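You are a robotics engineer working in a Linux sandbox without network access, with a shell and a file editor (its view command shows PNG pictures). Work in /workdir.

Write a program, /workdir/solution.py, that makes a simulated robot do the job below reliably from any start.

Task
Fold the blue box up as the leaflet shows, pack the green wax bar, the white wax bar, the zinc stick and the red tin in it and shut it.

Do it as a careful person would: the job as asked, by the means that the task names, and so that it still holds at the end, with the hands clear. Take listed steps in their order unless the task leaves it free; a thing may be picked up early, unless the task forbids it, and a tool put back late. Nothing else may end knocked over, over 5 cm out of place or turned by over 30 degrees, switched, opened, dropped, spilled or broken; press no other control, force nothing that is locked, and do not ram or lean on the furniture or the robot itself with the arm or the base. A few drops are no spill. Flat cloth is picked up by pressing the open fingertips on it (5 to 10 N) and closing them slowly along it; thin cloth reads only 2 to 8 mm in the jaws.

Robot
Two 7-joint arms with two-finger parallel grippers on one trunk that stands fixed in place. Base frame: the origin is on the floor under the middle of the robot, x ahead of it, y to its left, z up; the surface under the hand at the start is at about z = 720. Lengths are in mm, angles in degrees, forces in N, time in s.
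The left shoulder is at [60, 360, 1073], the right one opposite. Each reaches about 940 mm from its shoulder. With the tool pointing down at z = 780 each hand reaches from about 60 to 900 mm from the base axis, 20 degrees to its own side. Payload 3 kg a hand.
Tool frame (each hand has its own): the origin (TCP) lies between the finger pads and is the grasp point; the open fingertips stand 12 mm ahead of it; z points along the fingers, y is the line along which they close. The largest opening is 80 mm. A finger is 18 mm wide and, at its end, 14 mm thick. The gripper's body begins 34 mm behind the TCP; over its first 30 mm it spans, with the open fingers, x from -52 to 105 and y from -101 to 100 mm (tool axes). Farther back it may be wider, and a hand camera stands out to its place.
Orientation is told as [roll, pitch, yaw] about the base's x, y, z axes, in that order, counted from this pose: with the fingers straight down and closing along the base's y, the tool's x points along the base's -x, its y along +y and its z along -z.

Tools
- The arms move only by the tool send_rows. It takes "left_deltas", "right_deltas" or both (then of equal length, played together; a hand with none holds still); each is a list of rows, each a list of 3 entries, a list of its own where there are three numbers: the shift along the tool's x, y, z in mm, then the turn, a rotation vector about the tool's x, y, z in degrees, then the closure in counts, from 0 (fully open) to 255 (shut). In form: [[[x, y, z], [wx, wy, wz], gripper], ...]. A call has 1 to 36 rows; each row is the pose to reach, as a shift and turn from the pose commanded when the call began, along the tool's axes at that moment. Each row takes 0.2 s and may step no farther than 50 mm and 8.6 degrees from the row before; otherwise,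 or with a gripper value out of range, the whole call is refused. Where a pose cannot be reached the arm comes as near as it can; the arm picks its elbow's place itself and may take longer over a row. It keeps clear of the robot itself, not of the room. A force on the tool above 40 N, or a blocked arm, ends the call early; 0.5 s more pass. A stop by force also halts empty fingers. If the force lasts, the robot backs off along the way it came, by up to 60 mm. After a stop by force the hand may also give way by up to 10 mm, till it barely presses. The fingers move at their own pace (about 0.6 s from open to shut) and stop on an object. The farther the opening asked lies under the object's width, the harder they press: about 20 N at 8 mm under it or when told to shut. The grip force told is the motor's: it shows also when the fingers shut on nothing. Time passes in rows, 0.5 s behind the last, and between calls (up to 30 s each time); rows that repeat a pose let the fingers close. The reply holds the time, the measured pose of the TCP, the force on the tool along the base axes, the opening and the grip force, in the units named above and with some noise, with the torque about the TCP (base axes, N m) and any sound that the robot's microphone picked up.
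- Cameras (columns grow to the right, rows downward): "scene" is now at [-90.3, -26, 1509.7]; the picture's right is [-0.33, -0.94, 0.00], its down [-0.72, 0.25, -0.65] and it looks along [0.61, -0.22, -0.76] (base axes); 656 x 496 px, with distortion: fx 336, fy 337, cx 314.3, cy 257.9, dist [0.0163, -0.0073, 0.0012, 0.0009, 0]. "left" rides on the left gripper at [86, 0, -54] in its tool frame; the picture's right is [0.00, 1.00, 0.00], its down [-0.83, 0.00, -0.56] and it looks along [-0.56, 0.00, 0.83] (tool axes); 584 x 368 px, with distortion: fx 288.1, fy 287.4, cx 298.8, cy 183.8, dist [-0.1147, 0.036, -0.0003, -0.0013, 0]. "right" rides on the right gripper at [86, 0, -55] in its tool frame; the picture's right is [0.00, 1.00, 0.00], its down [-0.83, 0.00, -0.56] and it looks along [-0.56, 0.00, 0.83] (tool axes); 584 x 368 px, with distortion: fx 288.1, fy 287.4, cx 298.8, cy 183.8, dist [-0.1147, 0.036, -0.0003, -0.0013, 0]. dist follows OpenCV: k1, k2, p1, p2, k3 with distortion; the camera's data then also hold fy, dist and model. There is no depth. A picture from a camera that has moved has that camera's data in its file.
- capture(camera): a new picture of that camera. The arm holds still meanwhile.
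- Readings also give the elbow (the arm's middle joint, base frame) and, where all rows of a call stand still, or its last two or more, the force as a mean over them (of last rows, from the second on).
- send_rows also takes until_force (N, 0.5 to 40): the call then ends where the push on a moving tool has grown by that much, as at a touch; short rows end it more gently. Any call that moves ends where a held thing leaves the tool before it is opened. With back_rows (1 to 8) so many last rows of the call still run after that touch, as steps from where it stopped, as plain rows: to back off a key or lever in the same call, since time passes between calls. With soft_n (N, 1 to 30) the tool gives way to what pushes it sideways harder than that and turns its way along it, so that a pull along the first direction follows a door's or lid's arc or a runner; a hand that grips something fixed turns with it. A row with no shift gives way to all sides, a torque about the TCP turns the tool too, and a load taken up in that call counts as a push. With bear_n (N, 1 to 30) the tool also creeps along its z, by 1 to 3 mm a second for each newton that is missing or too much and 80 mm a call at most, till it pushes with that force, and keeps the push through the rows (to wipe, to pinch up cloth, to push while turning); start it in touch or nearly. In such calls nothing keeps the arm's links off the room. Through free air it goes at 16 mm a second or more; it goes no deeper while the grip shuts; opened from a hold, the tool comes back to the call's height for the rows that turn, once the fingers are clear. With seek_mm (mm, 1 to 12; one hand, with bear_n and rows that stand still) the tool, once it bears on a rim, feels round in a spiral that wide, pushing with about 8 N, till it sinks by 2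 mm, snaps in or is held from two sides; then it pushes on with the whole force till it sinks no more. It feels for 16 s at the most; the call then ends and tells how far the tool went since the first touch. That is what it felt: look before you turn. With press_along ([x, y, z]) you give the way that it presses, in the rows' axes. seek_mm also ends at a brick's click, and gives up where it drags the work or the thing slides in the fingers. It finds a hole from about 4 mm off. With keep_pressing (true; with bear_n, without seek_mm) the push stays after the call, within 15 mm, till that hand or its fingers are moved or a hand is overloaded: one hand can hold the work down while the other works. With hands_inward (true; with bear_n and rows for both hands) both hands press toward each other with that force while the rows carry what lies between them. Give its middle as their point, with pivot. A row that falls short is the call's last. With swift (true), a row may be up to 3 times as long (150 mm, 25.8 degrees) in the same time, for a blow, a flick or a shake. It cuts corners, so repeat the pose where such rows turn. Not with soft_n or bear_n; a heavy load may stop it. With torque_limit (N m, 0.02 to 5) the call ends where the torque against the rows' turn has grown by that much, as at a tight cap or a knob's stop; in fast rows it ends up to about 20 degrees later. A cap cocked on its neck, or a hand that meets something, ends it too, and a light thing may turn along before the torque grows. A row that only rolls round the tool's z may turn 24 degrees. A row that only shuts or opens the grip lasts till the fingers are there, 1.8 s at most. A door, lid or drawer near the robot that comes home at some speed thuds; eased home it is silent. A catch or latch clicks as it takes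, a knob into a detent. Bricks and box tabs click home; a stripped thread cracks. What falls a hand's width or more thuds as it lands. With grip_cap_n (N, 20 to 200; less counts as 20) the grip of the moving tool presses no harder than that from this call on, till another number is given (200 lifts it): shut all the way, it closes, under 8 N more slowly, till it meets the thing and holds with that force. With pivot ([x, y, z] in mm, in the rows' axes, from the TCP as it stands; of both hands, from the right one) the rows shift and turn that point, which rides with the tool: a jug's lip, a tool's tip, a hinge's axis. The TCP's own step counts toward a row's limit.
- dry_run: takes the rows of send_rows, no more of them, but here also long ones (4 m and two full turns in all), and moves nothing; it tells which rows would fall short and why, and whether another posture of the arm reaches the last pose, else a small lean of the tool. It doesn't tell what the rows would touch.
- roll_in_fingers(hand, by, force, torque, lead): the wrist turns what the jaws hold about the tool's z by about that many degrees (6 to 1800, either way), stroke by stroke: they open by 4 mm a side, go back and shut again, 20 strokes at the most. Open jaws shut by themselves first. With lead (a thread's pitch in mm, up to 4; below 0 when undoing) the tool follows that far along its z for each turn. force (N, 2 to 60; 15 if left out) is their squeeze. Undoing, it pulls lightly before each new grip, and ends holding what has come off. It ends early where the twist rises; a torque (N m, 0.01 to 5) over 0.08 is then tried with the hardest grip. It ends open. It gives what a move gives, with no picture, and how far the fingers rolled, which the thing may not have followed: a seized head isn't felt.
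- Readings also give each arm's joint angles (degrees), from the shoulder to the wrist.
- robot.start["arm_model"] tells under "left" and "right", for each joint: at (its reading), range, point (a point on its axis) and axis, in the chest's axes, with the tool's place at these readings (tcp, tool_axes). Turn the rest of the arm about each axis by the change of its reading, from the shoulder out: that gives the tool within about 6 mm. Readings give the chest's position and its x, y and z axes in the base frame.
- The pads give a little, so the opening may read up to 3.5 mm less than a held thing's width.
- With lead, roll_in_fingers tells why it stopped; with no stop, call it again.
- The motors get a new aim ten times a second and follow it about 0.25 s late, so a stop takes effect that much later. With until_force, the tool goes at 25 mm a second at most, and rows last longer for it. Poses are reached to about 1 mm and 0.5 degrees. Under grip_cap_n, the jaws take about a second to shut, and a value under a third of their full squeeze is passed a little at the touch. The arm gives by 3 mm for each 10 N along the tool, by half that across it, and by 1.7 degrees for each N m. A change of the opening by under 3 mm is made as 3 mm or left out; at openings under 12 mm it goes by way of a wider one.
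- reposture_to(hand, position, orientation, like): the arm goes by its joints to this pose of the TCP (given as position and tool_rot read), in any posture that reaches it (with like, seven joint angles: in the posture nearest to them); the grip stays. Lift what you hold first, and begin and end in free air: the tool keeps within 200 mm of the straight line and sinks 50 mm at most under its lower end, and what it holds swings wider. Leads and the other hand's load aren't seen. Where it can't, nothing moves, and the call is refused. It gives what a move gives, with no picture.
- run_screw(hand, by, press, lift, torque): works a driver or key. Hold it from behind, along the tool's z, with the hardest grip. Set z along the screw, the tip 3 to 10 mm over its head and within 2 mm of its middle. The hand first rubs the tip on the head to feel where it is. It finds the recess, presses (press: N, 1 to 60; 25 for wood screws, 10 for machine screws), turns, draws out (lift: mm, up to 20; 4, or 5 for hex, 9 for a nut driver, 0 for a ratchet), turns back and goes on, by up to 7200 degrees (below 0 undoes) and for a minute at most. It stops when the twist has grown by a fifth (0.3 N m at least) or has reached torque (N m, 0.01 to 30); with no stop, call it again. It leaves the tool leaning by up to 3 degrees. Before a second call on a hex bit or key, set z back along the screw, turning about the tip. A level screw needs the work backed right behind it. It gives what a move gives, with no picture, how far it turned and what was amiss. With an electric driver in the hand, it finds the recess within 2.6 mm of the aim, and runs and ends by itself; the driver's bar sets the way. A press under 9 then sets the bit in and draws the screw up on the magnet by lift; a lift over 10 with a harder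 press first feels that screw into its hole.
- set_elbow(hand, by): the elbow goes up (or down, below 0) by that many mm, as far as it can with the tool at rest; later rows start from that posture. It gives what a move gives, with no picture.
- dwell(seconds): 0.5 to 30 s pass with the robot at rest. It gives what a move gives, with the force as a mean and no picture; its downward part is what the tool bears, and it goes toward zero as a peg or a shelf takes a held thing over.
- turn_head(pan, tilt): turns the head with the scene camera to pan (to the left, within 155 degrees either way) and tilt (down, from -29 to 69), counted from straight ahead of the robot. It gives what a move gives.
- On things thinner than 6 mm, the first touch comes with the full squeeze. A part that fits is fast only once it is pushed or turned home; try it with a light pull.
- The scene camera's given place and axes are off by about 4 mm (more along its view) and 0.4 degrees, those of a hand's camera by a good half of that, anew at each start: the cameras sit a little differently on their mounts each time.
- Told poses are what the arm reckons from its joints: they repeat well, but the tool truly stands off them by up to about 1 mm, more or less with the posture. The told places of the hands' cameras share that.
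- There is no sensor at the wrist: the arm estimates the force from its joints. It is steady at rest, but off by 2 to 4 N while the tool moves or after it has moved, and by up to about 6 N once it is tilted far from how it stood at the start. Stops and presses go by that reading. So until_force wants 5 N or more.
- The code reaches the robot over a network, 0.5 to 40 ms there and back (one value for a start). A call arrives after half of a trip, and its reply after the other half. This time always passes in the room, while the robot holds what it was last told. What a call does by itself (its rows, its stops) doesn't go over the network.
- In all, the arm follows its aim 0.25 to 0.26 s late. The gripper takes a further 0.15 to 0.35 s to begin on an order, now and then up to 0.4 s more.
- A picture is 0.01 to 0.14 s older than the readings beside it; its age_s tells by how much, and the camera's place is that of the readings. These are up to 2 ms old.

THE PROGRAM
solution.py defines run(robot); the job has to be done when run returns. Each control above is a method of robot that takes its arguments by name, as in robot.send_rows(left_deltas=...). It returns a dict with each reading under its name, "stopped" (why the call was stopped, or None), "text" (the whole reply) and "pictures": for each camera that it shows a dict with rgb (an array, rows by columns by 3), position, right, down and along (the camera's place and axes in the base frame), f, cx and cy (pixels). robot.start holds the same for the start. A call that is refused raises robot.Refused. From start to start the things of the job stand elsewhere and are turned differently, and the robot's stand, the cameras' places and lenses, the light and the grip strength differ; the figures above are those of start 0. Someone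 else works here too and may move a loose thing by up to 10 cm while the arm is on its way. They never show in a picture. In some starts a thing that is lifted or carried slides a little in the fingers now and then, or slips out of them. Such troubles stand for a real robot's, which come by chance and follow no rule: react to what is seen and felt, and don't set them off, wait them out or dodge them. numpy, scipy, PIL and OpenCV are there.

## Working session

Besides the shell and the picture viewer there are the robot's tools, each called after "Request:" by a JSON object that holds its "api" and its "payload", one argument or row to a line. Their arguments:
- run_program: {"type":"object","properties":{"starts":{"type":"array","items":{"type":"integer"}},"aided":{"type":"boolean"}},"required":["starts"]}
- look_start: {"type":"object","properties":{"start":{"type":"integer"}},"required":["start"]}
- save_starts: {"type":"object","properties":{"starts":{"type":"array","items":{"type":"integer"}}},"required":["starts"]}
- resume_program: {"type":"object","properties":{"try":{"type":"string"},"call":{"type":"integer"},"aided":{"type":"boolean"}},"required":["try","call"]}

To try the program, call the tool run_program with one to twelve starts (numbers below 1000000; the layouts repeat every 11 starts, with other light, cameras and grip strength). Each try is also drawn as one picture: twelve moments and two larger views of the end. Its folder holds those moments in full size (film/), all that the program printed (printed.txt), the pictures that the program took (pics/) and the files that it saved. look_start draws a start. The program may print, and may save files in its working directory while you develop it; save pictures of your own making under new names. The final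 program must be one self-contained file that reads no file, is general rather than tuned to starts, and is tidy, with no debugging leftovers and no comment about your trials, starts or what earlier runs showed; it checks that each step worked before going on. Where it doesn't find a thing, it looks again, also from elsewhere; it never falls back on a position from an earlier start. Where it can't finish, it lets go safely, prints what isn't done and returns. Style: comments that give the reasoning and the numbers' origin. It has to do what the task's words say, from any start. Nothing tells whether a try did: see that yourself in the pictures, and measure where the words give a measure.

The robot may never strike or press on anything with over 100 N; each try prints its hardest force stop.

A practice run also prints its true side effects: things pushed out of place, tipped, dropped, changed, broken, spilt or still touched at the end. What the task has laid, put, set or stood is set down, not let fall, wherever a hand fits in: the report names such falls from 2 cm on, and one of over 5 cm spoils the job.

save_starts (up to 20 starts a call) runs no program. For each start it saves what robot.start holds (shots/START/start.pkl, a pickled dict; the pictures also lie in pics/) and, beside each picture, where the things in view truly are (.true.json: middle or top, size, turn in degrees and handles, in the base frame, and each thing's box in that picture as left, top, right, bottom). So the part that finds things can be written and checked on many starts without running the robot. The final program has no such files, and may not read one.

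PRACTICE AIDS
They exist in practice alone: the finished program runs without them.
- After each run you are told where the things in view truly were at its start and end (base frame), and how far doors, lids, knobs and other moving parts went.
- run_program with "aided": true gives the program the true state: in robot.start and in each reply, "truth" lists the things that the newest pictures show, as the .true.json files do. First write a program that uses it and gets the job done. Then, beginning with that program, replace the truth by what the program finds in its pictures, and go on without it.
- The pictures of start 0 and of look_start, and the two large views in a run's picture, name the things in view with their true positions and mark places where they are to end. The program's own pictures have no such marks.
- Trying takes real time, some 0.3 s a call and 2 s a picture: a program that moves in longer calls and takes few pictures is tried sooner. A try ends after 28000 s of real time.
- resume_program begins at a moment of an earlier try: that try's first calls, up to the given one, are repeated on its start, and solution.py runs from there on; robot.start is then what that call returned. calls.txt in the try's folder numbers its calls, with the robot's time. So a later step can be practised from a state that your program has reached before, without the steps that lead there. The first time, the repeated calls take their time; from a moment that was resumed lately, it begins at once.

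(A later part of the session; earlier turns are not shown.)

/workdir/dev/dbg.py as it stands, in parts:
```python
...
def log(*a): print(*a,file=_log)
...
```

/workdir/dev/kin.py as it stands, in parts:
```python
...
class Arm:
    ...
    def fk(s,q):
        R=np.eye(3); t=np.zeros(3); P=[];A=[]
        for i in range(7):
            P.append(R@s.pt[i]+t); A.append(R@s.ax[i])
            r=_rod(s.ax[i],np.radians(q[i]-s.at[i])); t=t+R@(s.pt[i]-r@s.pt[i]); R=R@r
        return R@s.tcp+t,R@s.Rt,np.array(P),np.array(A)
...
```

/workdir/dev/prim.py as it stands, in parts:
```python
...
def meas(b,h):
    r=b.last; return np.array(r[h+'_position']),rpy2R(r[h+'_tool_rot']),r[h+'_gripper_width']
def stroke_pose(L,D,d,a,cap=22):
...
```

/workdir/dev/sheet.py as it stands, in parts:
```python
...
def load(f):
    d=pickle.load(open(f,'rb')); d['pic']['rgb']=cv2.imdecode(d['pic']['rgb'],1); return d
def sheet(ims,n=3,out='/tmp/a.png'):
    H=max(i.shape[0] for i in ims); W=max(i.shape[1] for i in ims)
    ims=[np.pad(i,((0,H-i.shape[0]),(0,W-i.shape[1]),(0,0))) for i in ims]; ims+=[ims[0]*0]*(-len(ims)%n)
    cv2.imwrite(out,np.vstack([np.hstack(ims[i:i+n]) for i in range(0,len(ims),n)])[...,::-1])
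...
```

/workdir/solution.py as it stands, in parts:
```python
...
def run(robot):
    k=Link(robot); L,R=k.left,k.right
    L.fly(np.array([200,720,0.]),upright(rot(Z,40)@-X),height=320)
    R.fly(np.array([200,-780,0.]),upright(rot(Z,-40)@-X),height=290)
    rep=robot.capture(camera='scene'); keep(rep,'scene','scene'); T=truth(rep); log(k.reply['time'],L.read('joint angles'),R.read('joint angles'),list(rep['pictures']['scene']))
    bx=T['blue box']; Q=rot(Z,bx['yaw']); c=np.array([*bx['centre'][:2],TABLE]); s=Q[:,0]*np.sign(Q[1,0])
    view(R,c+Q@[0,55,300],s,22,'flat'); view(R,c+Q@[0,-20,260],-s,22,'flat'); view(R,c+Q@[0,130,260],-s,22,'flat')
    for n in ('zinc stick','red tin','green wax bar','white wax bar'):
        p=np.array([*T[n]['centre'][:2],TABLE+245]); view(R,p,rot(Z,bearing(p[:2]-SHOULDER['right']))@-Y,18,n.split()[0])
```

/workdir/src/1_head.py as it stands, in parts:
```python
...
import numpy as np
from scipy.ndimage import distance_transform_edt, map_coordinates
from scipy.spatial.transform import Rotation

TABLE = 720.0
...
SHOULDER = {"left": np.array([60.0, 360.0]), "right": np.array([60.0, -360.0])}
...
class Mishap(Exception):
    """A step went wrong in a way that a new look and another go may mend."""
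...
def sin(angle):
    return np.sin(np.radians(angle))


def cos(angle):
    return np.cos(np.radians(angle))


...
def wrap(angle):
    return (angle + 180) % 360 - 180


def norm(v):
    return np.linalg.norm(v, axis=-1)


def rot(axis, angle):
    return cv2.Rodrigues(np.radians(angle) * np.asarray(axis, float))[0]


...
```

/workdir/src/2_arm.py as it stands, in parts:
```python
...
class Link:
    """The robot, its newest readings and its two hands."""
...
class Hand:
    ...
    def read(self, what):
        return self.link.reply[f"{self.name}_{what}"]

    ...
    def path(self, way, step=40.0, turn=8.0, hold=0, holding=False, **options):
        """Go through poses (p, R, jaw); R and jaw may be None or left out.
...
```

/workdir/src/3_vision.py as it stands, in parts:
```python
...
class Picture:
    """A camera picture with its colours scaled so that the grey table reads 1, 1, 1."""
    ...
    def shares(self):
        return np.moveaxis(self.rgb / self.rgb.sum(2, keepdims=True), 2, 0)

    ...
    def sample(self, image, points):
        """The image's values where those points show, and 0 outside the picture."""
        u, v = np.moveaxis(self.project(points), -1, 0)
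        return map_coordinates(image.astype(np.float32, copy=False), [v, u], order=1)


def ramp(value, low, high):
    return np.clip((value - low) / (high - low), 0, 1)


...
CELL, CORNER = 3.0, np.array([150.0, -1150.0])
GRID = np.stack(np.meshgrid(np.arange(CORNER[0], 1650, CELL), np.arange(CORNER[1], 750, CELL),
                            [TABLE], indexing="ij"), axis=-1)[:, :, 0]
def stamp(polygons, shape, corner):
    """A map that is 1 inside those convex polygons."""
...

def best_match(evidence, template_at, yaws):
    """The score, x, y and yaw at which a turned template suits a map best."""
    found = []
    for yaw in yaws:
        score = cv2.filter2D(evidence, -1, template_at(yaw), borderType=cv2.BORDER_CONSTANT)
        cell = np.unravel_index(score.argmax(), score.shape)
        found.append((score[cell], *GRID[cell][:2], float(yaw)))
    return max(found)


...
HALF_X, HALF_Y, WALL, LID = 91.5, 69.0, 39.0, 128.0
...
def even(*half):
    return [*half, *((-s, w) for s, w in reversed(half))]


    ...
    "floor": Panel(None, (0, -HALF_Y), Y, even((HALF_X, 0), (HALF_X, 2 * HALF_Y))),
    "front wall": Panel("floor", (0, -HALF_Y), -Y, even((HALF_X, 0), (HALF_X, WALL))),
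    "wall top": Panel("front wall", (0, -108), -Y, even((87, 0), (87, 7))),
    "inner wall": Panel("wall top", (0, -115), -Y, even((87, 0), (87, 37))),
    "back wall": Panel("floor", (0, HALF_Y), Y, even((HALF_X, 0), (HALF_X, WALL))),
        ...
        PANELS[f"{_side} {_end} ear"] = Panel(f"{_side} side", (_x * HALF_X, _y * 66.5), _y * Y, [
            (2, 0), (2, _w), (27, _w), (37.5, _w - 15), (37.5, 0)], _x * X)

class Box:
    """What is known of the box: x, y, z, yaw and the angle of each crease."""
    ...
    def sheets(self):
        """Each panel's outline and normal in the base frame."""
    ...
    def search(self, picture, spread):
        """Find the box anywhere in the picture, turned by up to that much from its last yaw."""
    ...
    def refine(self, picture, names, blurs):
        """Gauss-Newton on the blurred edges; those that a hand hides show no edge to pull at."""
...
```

View /tmp/a.png

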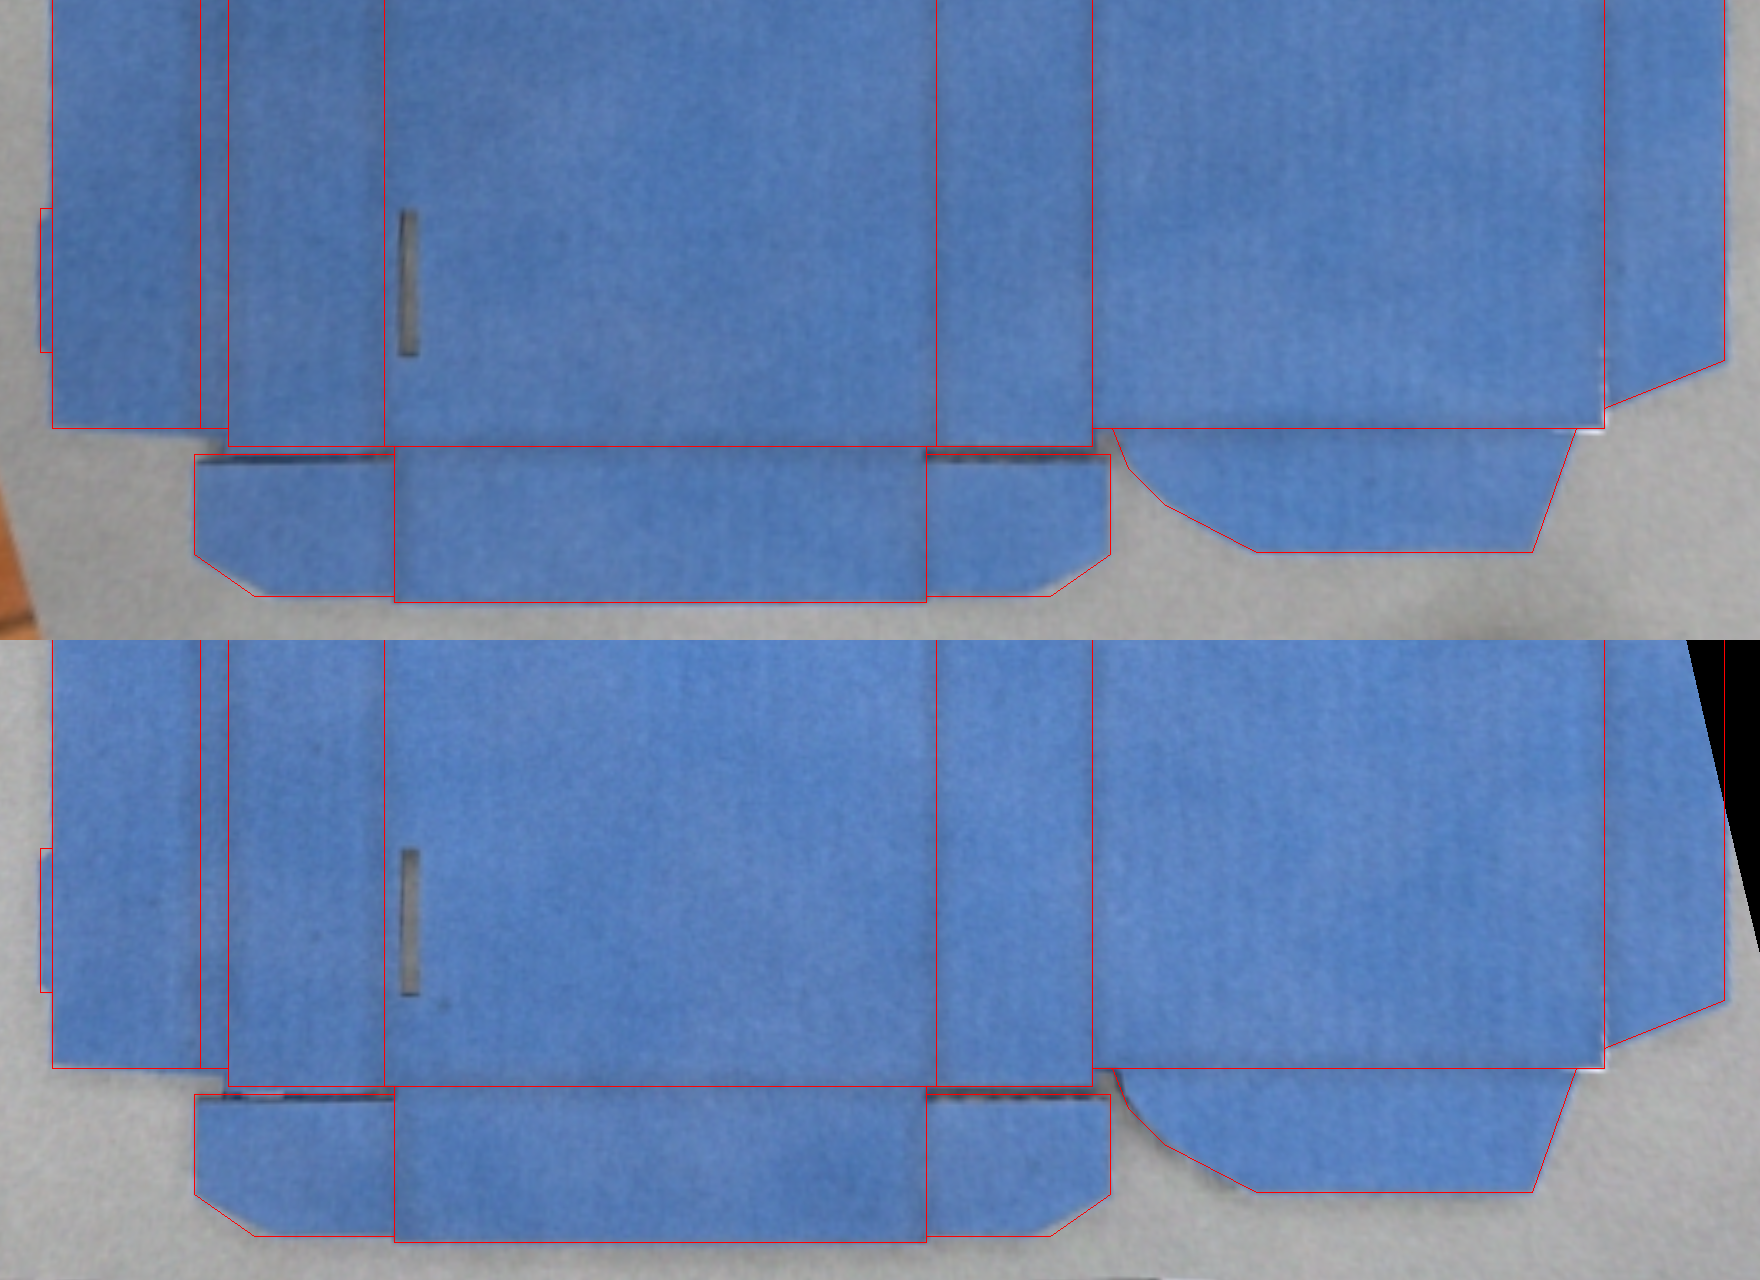

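```bash
cd /workdir; python3 - <<'E'
s=open('src/3_vision.py').read()
s=s.replace('-Y, even((HALF_X, 0), (HALF_X, WALL)))','-Y, even((92.5, 0), (92.5, WALL)))').replace(' Y, even((HALF_X, 0), (HALF_X, WALL)))',' Y, even((92.5, 0), (92.5, WALL)))')
s=s.replace('even((87, 0), (87, 7))','even((89, 0), (89, 7))').replace('even((87, 0), (87, 37))','even((89, 0), (86.5, 37))').replace('(2, 0), (2, _w), (27, _w), (37.5, _w - 15), (37.5, 0)','(3.5, 0), (3.5, _w), (25, _w), (37.5, _w - 15), (37.5, 0)')
s+='''# ---------------------------------------------------------------- the four things

class Thing:
    """A thing to pack: its size, its colour, and where it was seen last."""

    def __init__(self, name, size, colour):
        self.name, self.size, self.colour = name, np.array(size, float), colour
        self.round = size[0] == size[1]
        self.radius = size[0] / 2 if self.round else norm(self.size[:2]) / 2
        self.place, self.yaw = None, 0.0

    def rim(self, yaw, grow=0.0):
        """Points around the top, counted from its middle and pushed out by that much."""
        angles = np.arange(0, 360, 4)
        rays = np.stack([cos(angles), sin(angles), 0 * angles], axis=1)
        if not self.round:
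            rays /= abs(rays).max(axis=1, keepdims=True)
        return rays * (self.size / 2 + grow) @ rot(Z, yaw).T

    def find(self, picture, region):
        """Look for it in that region of the table; tell whether it is there."""
        red, green, blue = picture.shares()
        own = {"green": ramp(green - np.maximum(red, blue), 0.015, 0.05),
               "white": ramp(picture.rgb.min(2), 1.08, 1.25) * ramp(green - blue, 0.05, 0.03),
               "yellow": ramp(green - blue, 0.07, 0.15) * ramp(red - green, 0.17, 0.13)
               * ramp(red - green, -0.02, 0.01),
               "red": ramp(red - green, 0.1, 0.22) * ramp(green - blue, 0.1, 0.07)}[self.colour]

        def template(yaw):
            # Twice the weight on the surround keeps a corner of something larger from scoring.
            top, gap, outer = (stamp([self.rim(yaw, grow)], (51, 51), -25 * CELL)
                               for grow in (0, 9, 18))
            return top / top.sum() - 2 * (outer - gap) / (outer - gap).sum()

        evidence = picture.sample(own, GRID + self.size[2] * Z)
        score, *pose = best_match(evidence, template, [0] if self.round else range(0, 180, 15),
                                  region)
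        self.score = score  # DEV
        if score < 0.17:
            return False
        # The print along one edge is as blue as the box, so it counts half.
        top = own if self.round else np.maximum(own, 0.5 * ramp(blue - red, 0.05, 0.2))

        def contrast(pose, band):
            middle = np.array([*pose[:2], TABLE + self.size[2]])
            grows = band * np.array([-1, -0.6, -0.2, 0.2, 0.6, 1])
            rims = middle + np.array([self.rim(pose[2], grow) for grow in grows])
            return np.sign(grows) @ picture.sample(top, rims).mean(axis=1)

        for band in (8, 3):
            pose = minimize(contrast, pose, (band,), "Nelder-Mead", options={
                "initial_simplex": pose + band / 2 * np.eye(4, 3), "xatol": 0.1, "fatol": 1}).x
        self.place, self.yaw = np.array([*pose[:2], TABLE]), pose[2]
        return True


'''
s=s.replace("def best_match(evidence, template_at, yaws):","def best_match(evidence, template_at, yaws, region=1):").replace("borderType=cv2.BORDER_CONSTANT)\n","borderType=cv2.BORDER_CONSTANT)\n        score *= region\n")
open('src/3_vision.py','w').write(s)
s=open('src/1_head.py').read()
s=s.replace("from scipy.spatial","from scipy.optimize import minimize\nfrom scipy.spatial").replace("import distance_transform_edt, map_coordinates","import binary_opening, distance_transform_edt, label, map_coordinates")
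open('src/1_head.py','w').write(s)
E
cat > src/4_plan.py <<'E'
# ---------------------------------------------------------------- room on the table

def hidden_by_arms(picture, link):
    """The cells that the arms may hide, each link taken as 135 mm in radius."""
    rays = GRID - picture.eye
    rays /= norm(rays)[..., None]
    hidden = np.zeros(GRID.shape[:2], bool)
    for hand in (link.left, link.right):
        shoulder, elbow, tool = [*SHOULDER[hand.name], 1073], hand.read("elbow"), hand.pose()[0]
        for point in (*np.linspace(shoulder, elbow, 5), *np.linspace(elbow, tool + 300 * Z, 6),
                      *np.linspace(tool + 300 * Z, tool, 5)):
            sight = point - picture.eye
            hidden |= rays @ sight > np.sqrt(max(0, sight @ sight - 135 ** 2))
    return hidden


def depth_in(region):
    """A map of how far each cell lies inside that region; negative outside."""
    return CELL * (distance_transform_edt(region) - distance_transform_edt(~region))


def lookup(chart, points):
    cells = (np.asarray(points)[..., :2] - CORNER) / CELL
    return map_coordinates(chart, np.moveaxis(cells, -1, 0), order=1, mode="nearest")


def placed(points, poses):
    """Box-frame points (x, y) as they lie for each box pose (x, y, yaw)."""
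    x, y, yaw = np.moveaxis(np.asarray(poses, float)[..., None], -2, 0)
    u, v = np.transpose(points)
    return np.stack([x + u * cos(yaw) - v * sin(yaw), y + u * sin(yaw) + v * cos(yaw)], axis=-1)


def lattice(*ranges):
    axes = np.meshgrid(*(np.arange(low, high + 1.0, step) for low, high, step in ranges))
    return np.stack(axes, axis=-1).reshape(-1, len(ranges))


def short_of(value, wanted):
    return np.maximum(0, wanted - value)


BLANK = np.vstack([lattice((-130, 130, 20), (-116, 220, 24)),
                   lattice((-85, 85, 17), (-155, 266, 21))])


class Table:
    """Maps of the distance to the table's edge and to all that must stay untouched."""

    def __init__(self, picture, link):
        self.hidden = hidden_by_arms(picture, link)
        rgb = cv2.blur(picture.rgb, (3, 3))
        grey = (rgb.max(2) < 1.15 * rgb.min(2)) & (rgb.mean(2) > 0.5) & (rgb.mean(2) < 1.2)
        self.bare = (picture.sample(grey, GRID) > 0.5) & ~self.hidden
        patches = label(binary_opening(self.bare, iterations=3))[0]
        sizes = np.bincount(patches.ravel())
        large = 1 + np.flatnonzero(sizes[1:] > 0.2 * sizes[1:].max())
        corners = cv2.boxPoints(cv2.minAreaRect(np.float32(GRID[np.isin(patches, large)][:, :2])))
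        self.edge = depth_in(stamp([corners], GRID.shape[:2], CORNER) > 0)
        self.room = self.edge

    def mark_obstacles(self, box, things):
        """Whatever is neither table nor part of the job: the leaflet, the cloths."""
        other = (self.edge > 25) & ~self.bare & ~self.hidden
        other &= depth_in(stamp([p for p, _ in box.sheets()], other.shape, CORNER) > 0) < -10
        for thing in things:
            other &= norm(GRID - thing.place) > thing.radius + 22
        self.room = depth_in(~binary_opening(other, np.ones((9, 9))))

    def choose_station(self):
        """The box pose (x, y, yaw) at which both arms can work on it.

        The lid points to the robot's right. The left hand must reach the far front
        corner upright (some 780 mm from its shoulder), and the right hand cannot work
        nearer than 340 mm to its own. Beside the far side wall, the hand needs 185 mm.
        """
        poses = lattice((400, 660, 5), (-280, -130, 10), (176, 194, 3))
        hands = np.vstack([lattice((-150, 0, 30), (-230, -40, 19)),
                           lattice((-185, 0, 37), (-40, 300, 20))])
        far = norm(placed([(-110, -105), (-66, -49)], poses) - SHOULDER["left"]).max(1)
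        near = norm(placed([(110, 175), (110, 0)], poses) - SHOULDER["right"]).min(1)
        room = lookup(self.room, placed(hands, poses)).min(1)
        edge = lookup(self.edge, placed([(92, -110), (92, 236)], poses)).min(1)
        cost = (short_of(755, far) ** 2 + short_of(near, 345) ** 2 + short_of(room, 20) ** 2
                + short_of(edge, 25) ** 2 + 0.3 * norm(poses - [540, -205, 191]))
        return poses[cost.argmin()]

    def choose_route(self, start, station):
        """Box poses from start to station, by way of the halfway pose that keeps clearest."""
        end = np.array([*station[:2], start[2] + wrap(station[2] - start[2])])
        halfway = (start + end) / 2 + lattice((-80, 80, 20), (-160, 80, 20), (-40, 40, 20))
        routes = np.concatenate([np.linspace(start, halfway, 10),
                                 np.linspace(halfway, end, 10)[1:]]).swapaxes(0, 1)
        room = lookup(self.room, placed(BLANK, routes)).min(2)
        edge = lookup(self.edge, placed([(0, -20), (0, 150)], routes)).min(2)
        cost = (short_of(room, 35) ** 2 + short_of(edge, 70) ** 2).sum(1)
        return routes[(cost + (np.diff(routes, axis=1) ** 2).sum((1, 2)) / 100).argmin()]

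    def choose_parking(self, thing, others, route):
        """A place for that thing, out of the way of the box, the hands and the others.

        It should lie before the box's front, so that it can be carried in low, not
        over the lid. The fingers need a lane there to roll the front wall up.
        """
        spots = GRID[::3, ::3][self.edge[::3, ::3] > 20]
        x, y, _ = ((spots - [*route[-1][:2], TABLE]) @ rot(Z, route[-1][2])).T
        used = np.vstack([placed(BLANK, route).reshape(-1, 2),
                          placed(lattice((-160, 160, 20), (-125, 295, 20)), route[-1]),
                          placed(lattice((-15, 15, 15), (-270, -150, 20)), route[-1])])
        lacks = [short_of(KDTree(used).query(spots[:, :2])[0], thing.radius + 20),
                 short_of(lookup(self.edge, spots), thing.radius + 15),
                 short_of(lookup(self.room, spots), 90),
                 short_of(735, norm(spots[:, :2] - SHOULDER["right"])),
                 *(short_of(norm(spots - other.place), other.radius + 65) for other in others)]
        cost = np.square(lacks).sum(0) + 900 * (y > -60) + 0.2 * np.hypot(x, y)
        return spots[cost.argmin()]


E
sed -i 's/^from scipy.spatial.transform/from scipy.spatial import KDTree\nfrom scipy.spatial.transform/' src/1_head.py
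cat > /tmp/t.py <<'E'
import sys,time; sys.path.insert(0,'dev'); from sheet import *
for f in ('1_head','2_arm','3_vision','4_plan'): exec(open('src/%s.py'%f).read())
np.set_printoptions(suppress=True,precision=1)
from kin import Arm
mk=lambda:[Thing("green wax bar",(75,48,24),"green"),Thing("white wax bar",(75,48,24),"white"),Thing("zinc stick",(70,27,26),"yellow"),Thing("red tin",(48,48,22),"red")]
class Rb: start={}
for h,q,p in(('left',[-65.9,-26.3,-2.7,150.2,-1.5,56.2,-27.6],[200,720,1040]),('right',[-70.4,-13.5,-1.2,143.3,-0.3,50.1,-31.5],[200,-780,1010])):
    Rb.start.update({h+'_position':p,h+'_tool_rot':[0,0,0],h+'_gripper_width':80,h+'_elbow':Arm(h).fk(q)[2][3]})
ims=[]
for f in sorted(glob.glob('runs/067_*/d*_scene.pkl')):
    d=load(f); P=Picture(d['pic']); b=Box(); t0=time.time(); T=Table(P,Link(Rb)); b.search(P,180); b.refine(P,['x','y','yaw'],(2,2,1,1)); th=mk(); s=''
    for t in th:
        ok=t.find(P,(T.edge>0)); tr=d['truth'][t.name]; s+=' | %.2f'%t.score+(' %d %d'%(norm(t.place[:2]-tr['centre'][:2]),(t.yaw-tr['yaw']+90)%180-90) if ok else '')
        if not ok: t.place=np.array([*tr['centre'][:2],720.])
    T.mark_obstacles(b,th); st=T.choose_station(); route=T.choose_route(np.array([b['x'],b['y'],b['yaw']]),st)
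    im=np.uint8(np.clip(np.stack([P.sample(P.rgb[...,i],GRID) for i in range(3)],-1)*150,0,255)).copy()
    im[abs(T.edge)<4]=255,255,0; im[abs(T.room)<4]=255,0,0; im[T.hidden]//=2
    px=lambda p:np.int32((np.asarray(p)[...,:2]-CORNER)[...,::-1]/CELL)
    for r in route[[9,18]]: cv2.polylines(im,[cv2.convexHull(px(placed(BLANK,r)))],True,(0,255,255))
    for t in th:
        t.place=T.choose_parking(t,[o for o in th if o is not t],route); cv2.circle(im,px(t.place).tolist(),int(t.radius/3),(255,0,255))
    print(f[9:16],s,st,'%.1fs'%(time.time()-t0)); ims.append(im[:400][::-1,::-1])
sheet(ims,3)
for f in sorted(glob.glob('runs/068_*/d00[5-8]*.pkl')):
    d=load(f); P=Picture(d['pic'],[0,0,-3.5]); s=''
    for t in mk():
        ok=t.find(P,norm(GRID[...,:2]-P.eye[:2])<150); tr=d['truth'].get(t.name); s+=' | %.2f'%t.score+(' %s %.1f'%(t.place[:2]-tr['centre'][:2],(t.yaw-tr['yaw']+90)%180-90) if ok and tr else '')
    print(f[16:],s)
E
python3 /tmp/t.py
```

```text
start0/  | 0.89 22 -1 | 0.49 5 0 | 0.56 21 0 | 0.34 43 -75 [ 540. -210.  191.] 2.9s
start1/  | 0.94 16 0 | 0.50 9 0 | 0.68 21 -2 | 0.32 42 6 [ 495. -260.  182.] 2.9s
start10  | 0.93 20 2 | 0.50 424 -15 | 0.46 29 -1 | 0.30 24 58 [ 550. -200.  191.] 2.7s
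start2/  | 0.63 12 0 | 0.57 8 0 | 0.53 5 0 | 0.33 3 80 [ 540. -210.  191.] 3.2s
start4/  | 0.93 13 0 | 0.53 5 0 | 0.62 16 6 | 0.46 9 36 [ 540. -210.  185.] 2.8s
start5/  | 0.95 19 -1 | 0.46 170 11 | 0.67 22 0 | 0.49 16 -44 [ 555. -230.  194.] 3.2s
start9/  | 0.63 21 1 | 0.44 3 0 | 0.83 20 0 | 0.47 15 69 [ 470. -170.  194.] 3.0s
d005_zinc.pkl  | 0.00 | 0.02 | 0.59 [-0.9  1.1] 0.3 | 0.00
d006_red.pkl  | 0.00 | 0.12 | 0.02 | 0.37 [-0.7  1.1] 29.3
d007_green.pkl  | 0.58 [-1.8 -0.2] 0.2 | 0.52 [-2.1 -1.1] 0.2 | 0.00 | 0.00
d008_white.pkl  | 0.00 | 0.53 [-1.7 -0.5] 0.6 | 0.01 | 0.00
```

View /tmp/a.png

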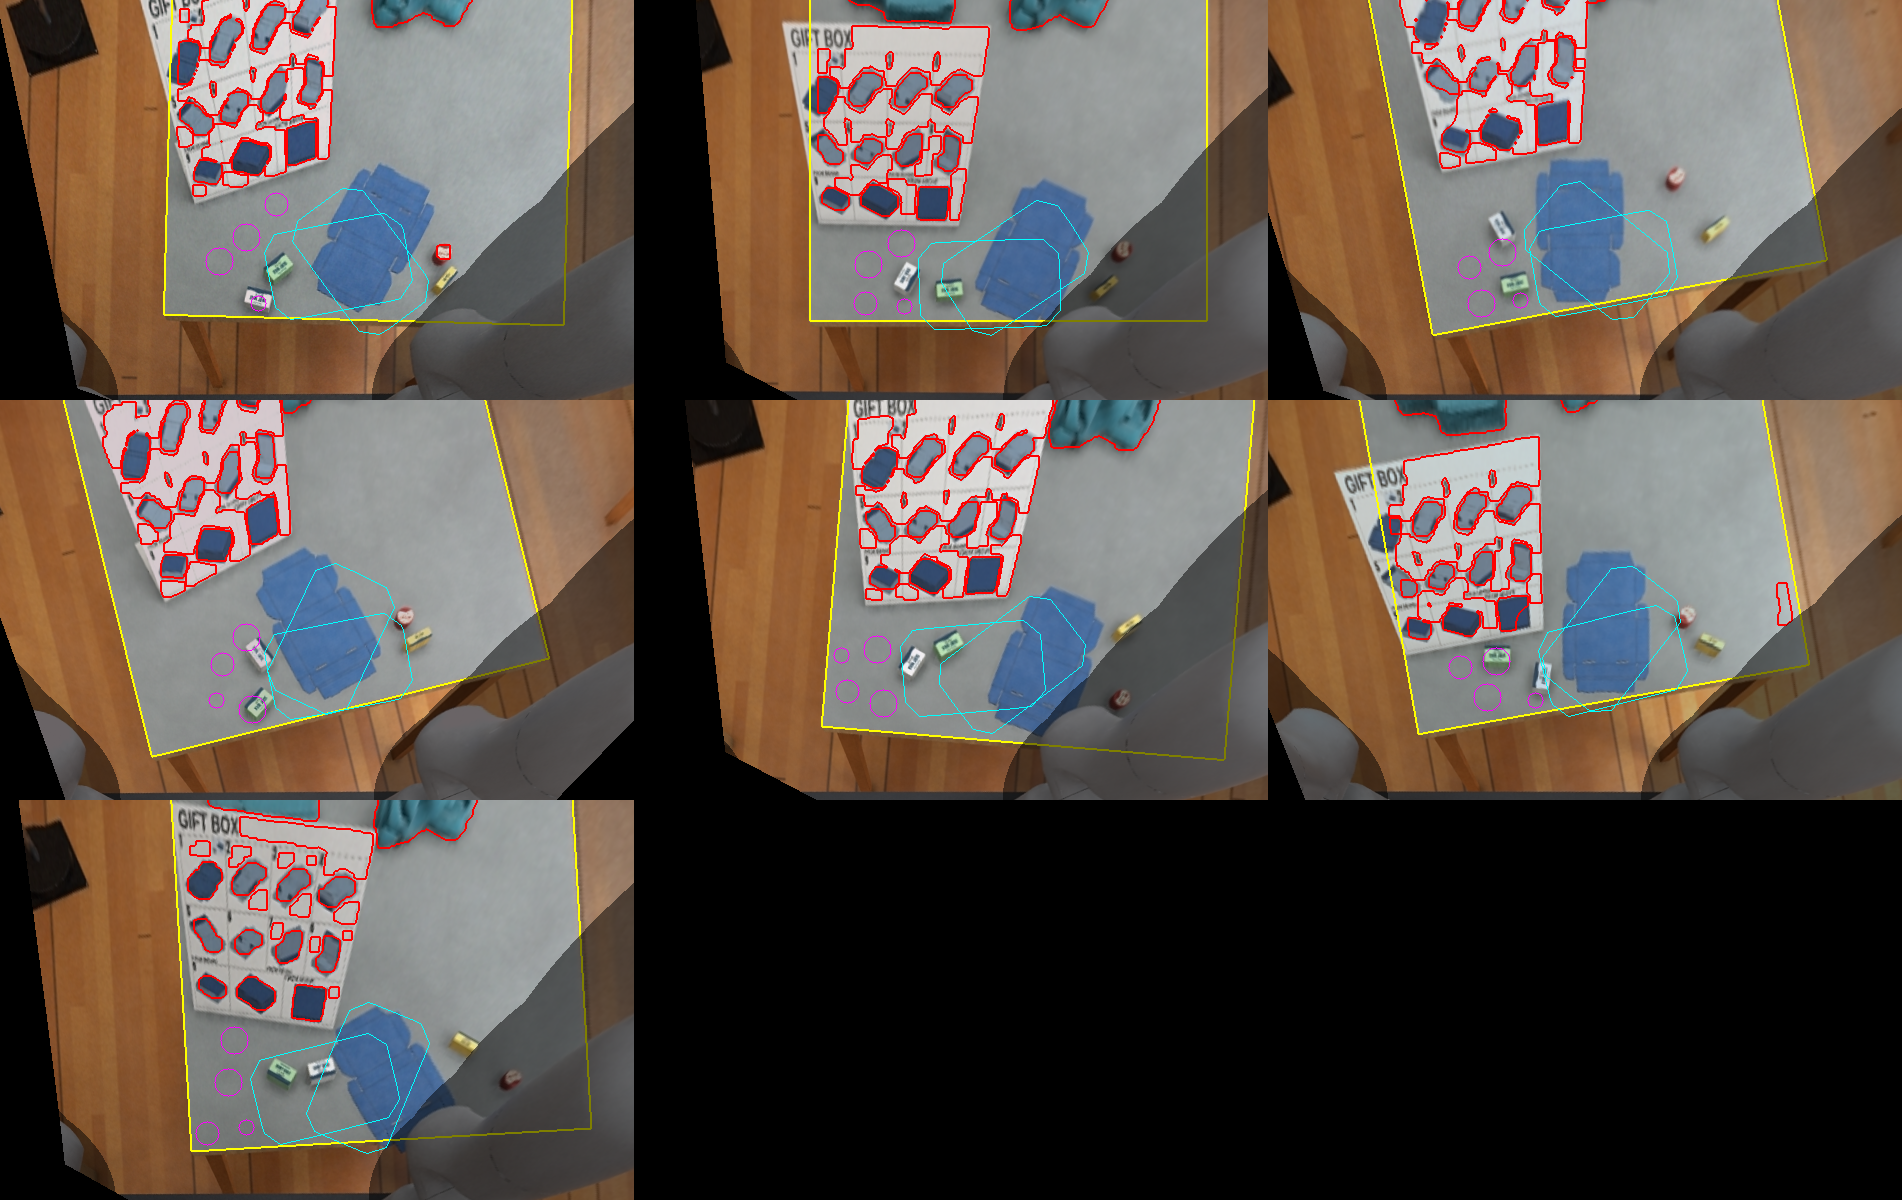

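```bash
cd /workdir; python3 - <<'E'
s=open('src/4_plan.py').read()
a=s.index('    def __init__(self, picture, link):'); b=s.index('    def choose_station')
s=s[:a]+'''    def __init__(self, picture, link, box):
        hidden = hidden_by_arms(picture, link)
        # Bare table is grey and evenly lit, and it comes in large patches.
        rgb = cv2.GaussianBlur(picture.rgb, (0, 0), 1)
        light = np.log(rgb.mean(2))
        step = cv2.morphologyEx(light, cv2.MORPH_GRADIENT, np.ones((3, 3)))
        grey = (rgb.max(2) < 1.15 * rgb.min(2)) & (abs(light) < 0.5) & (step < 0.045)
        patches = label(cores((picture.sample(grey, GRID) > 0.5) & ~hidden, 9))[0]
        sizes = np.bincount(patches.ravel(), minlength=2)[1:]
        bare = np.isin(patches, 1 + np.flatnonzero(sizes > 0.12 * sizes.max()))
        if bare.sum() * CELL ** 2 < 400 ** 2:
            raise Mishap("the table does not show")
        corners = cv2.boxPoints(cv2.minAreaRect(np.float32(GRID[bare][:, :2])))
        self.edge = depth_in(stamp([corners], bare.shape, CORNER) > 0) + 6  # lost to the blur
        on_blank = depth_in(stamp([p for p, _ in box.sheets()], bare.shape, CORNER) > 0) > -15
        self.clutter = (self.edge > 20) & ~bare & ~hidden & ~on_blank
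        # For now only what is far larger than the things; the 25 gives it back its corners.
        self.room = depth_in(~cores(self.clutter, 70)) - 25

    def set_apart(self, things):
        """Once the things are found, all other clutter counts as an obstacle."""
        for thing in things:
            self.clutter &= (norm(GRID - thing.place) > thing.radius + 35) | (self.room < -25)
        self.room = depth_in(~cores(self.clutter, 15)) + 6

'''+s[b:]
s=s.replace('''def lookup(''','''def cores(region, radius):
    """The parts of a region that a disc of that radius fits in."""
    return depth_in(depth_in(region) > radius) > -radius


def lookup(''')
s=s.replace("spots = GRID[::3, ::3][self.edge[::3, ::3] > 20]","spots = np.vstack([thing.place, GRID[::3, ::3][self.edge[::3, ::3] > 20]])")
s=s.replace("        return spots[cost.argmin()]","        return None if cost[0] < cost.min() + 90 else spots[cost.argmin()]").replace("""to roll the front wall up.
""","""to roll the front wall up.
        None means that it lies well where it is.
""").replace("135","120")
open('src/4_plan.py','w').write(s)
s=open('src/3_vision.py').read()
a=s.index('    def find(self, picture, region):'); b=s.index('        def contrast(')
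s=s[:a]+'''    def own_colour(self, picture):
        red, green, blue = picture.shares()
        if self.colour == "green":
            return ramp(green - np.maximum(red, blue), 0.015, 0.05)
        if self.colour == "yellow":  # the wooden floor is redder
            return ramp(green - blue, 0.07, 0.15) * ramp(abs(red - green - 0.07), 0.1, 0.06)
        if self.colour == "red":  # the wooden floor is yellower
            return ramp(red - green, 0.1, 0.22) * ramp(green - blue, 0.1, 0.07)
        # White is what is lighter than the table within 100 mm of it.
        light = picture.rgb.min(2)
        reach = int(100 * picture.data["f"] / (picture.eye[2] - TABLE))
        ground = cv2.medianBlur(np.uint8(np.clip(100 * light, 85, 255)), 2 * min(reach, 100) + 1)
        return ramp(100 * light / ground, 1.08, 1.25) * ramp(green - blue, 0.05, 0.03)

    def spot(self, picture, region):
        """Look for it in that region of the table; tell whether it is there."""
        def template(yaw):
            # Twice the weight on the surround keeps a corner of something larger from scoring.
            top, gap, outer = (stamp([self.rim(yaw, grow)], (51, 51), -25 * CELL)
                               for grow in (0, 9, 18))
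            return top / top.sum() - 2 * (outer - gap) / (outer - gap).sum()

        evidence = picture.sample(self.own_colour(picture), GRID + self.size[2] * Z)
        score, x, y, yaw = best_match(evidence, template, [0] if self.round else range(0, 180, 15),
                                      region)
        self.score = score  # DEV
        # Print covers up to two thirds of a top.
        if score > 0.17:
            self.place, self.yaw = np.array([x, y, TABLE]), yaw
        return score > 0.17

    def measure(self, picture):
        """Fit the top's outline in a picture from close above."""
        red, _, blue = picture.shares()
        if self.round:
            top = ramp(red - blue, 0.03, 0.2)
        else:  # The band along one edge is as blue as the box, so it counts half.
            top = np.maximum(self.own_colour(picture), 0.5 * ramp(blue - red, 0.05, 0.2))
        pose = np.array([*self.place[:2], self.yaw])

'''+s[b:].replace("        return True\n","")
open('src/3_vision.py','w').write(s)
s=open('/tmp/t.py').read()
s=s.replace("T=Table(P,Link(Rb)); ","").replace("th=mk(); s=''","th=mk(); s=''; T=Table(P,Link(Rb),b)").replace("t.find(P,(T.edge>0))","t.spot(P,(T.edge>0)&(T.room>0))").replace("T.mark_obstacles(b,th)","T.set_apart(th)").replace("t.place=T.choose_parking(t,[o for o in th if o is not t],route);","q=T.choose_parking(t,[o for o in th if o is not t],route); t.place=t.place if q is None else q;").replace("ok=t.find(P,norm(GRID[...,:2]-P.eye[:2])<150);","ok=t.spot(P,norm(GRID[...,:2]-P.eye[:2])<150); ok and t.measure(P);").replace("im[:400][::-1,::-1]","im[20:300,40:560][::-1,::-1]")
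open('/tmp/t.py','w').write(s)
E
sed -i 's/import binary_opening, /import /' src/1_head.py; python3 /tmp/t.py; cp /tmp/t.py dev/t_plan.py
```

```text
Traceback (most recent call last):
  File "/tmp/t.py", line 17, in <module>
    im[abs(T.edge)<4]=255,255,0; im[abs(T.room)<4]=255,0,0; im[T.hidden]//=2
                                                               ^^^^^^^^
AttributeError: 'Table' object has no attribute 'hidden'
```

View /tmp/a.png

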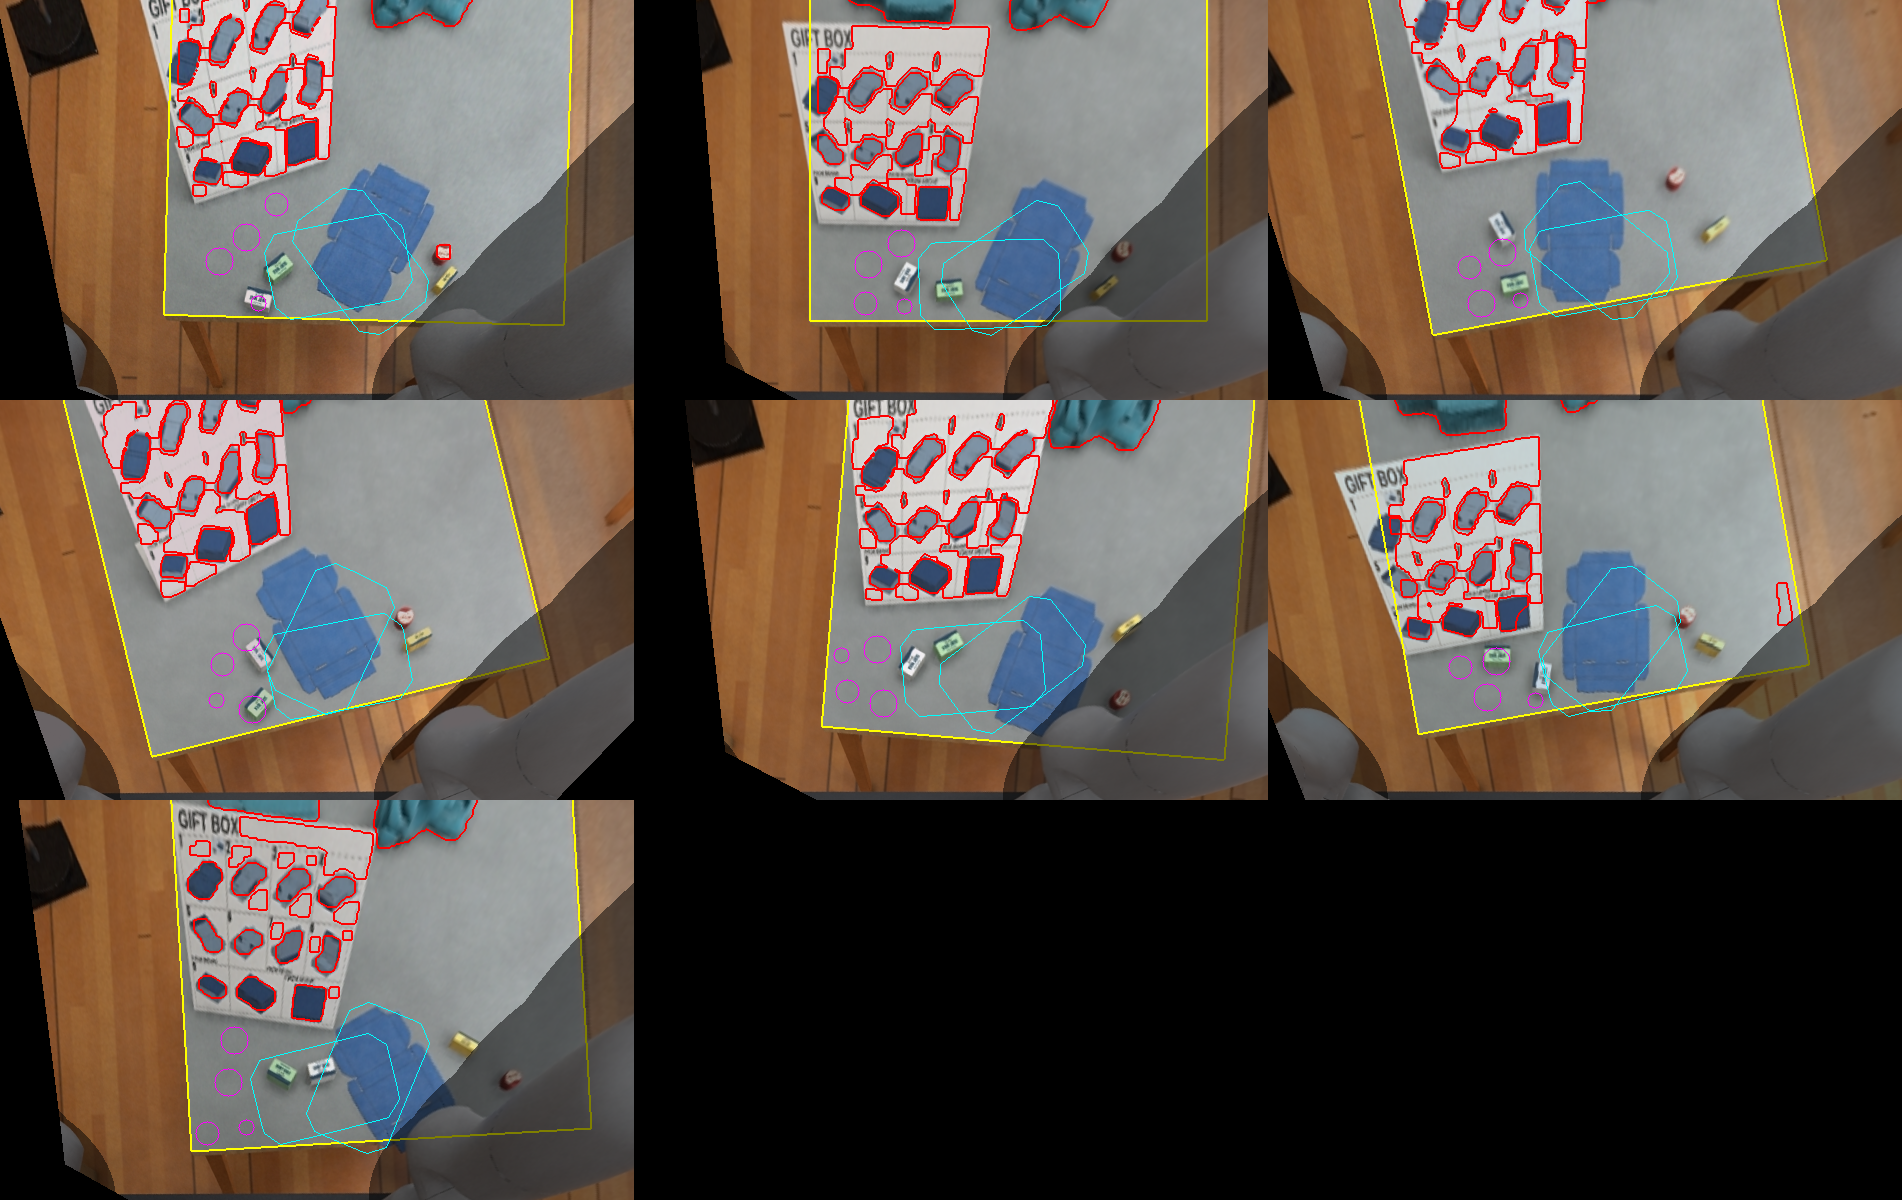

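```bash
cd /workdir; sed -i 's/im\[T.hidden\]\/\/=2/im[T.clutter]\/\/=2/' /tmp/t.py; python3 /tmp/t.py; cp /tmp/t.py dev/t_plan.py
```

```text
start0/  | 0.89 19 -9 | 0.55 10 -1 | 0.57 14 10 | 0.34 34 -84 [ 540. -210.  191.] 2.9s
start1/  | 0.94 14 -6 | 0.59 5 -1 | 0.68 15 -10 | 0.32 35 2 [ 490. -280.  182.] 2.7s
start10  | 0.93 18 2 | 0.57 10 0 | 0.47 29 -7 | 0.30 24 55 [ 550. -200.  191.] 3.1s
start2/  | 0.63 11 -3 | 0.60 6 -6 | 0.53 3 2 | 0.33 17 86 [ 520. -180.  194.] 3.0s
start4/  | 0.93 7 1 | 0.57 5 3 | 0.63 7 -5 | 0.46 12 29 [ 510. -210.  182.] 2.9s
start5/  | 0.95 16 0 | 0.56 11 7 | 0.66 23 -4 | 0.49 22 -45 [ 535. -230.  194.] 2.8s
start9/  | 0.63 10 1 | 0.57 3 0 | 0.83 17 0 | 0.05 [ 480. -280.  179.] 2.9s
d005_zinc.pkl  | 0.00 | 0.12 | 0.59 [-0.9  1.1] 0.2 | 0.00
d006_red.pkl  | 0.00 | 0.12 | 0.02 | 0.37 [-0.6  1.1] 29.3
d007_green.pkl  | 0.58 [-1.8 -0.2] 0.2 | 0.54 [-2.1 -1.3] 0.5 | 0.00 | 0.00
d008_white.pkl  | 0.00 | 0.54 [-1.7 -0.5] 0.6 | 0.01 | 0.00
```

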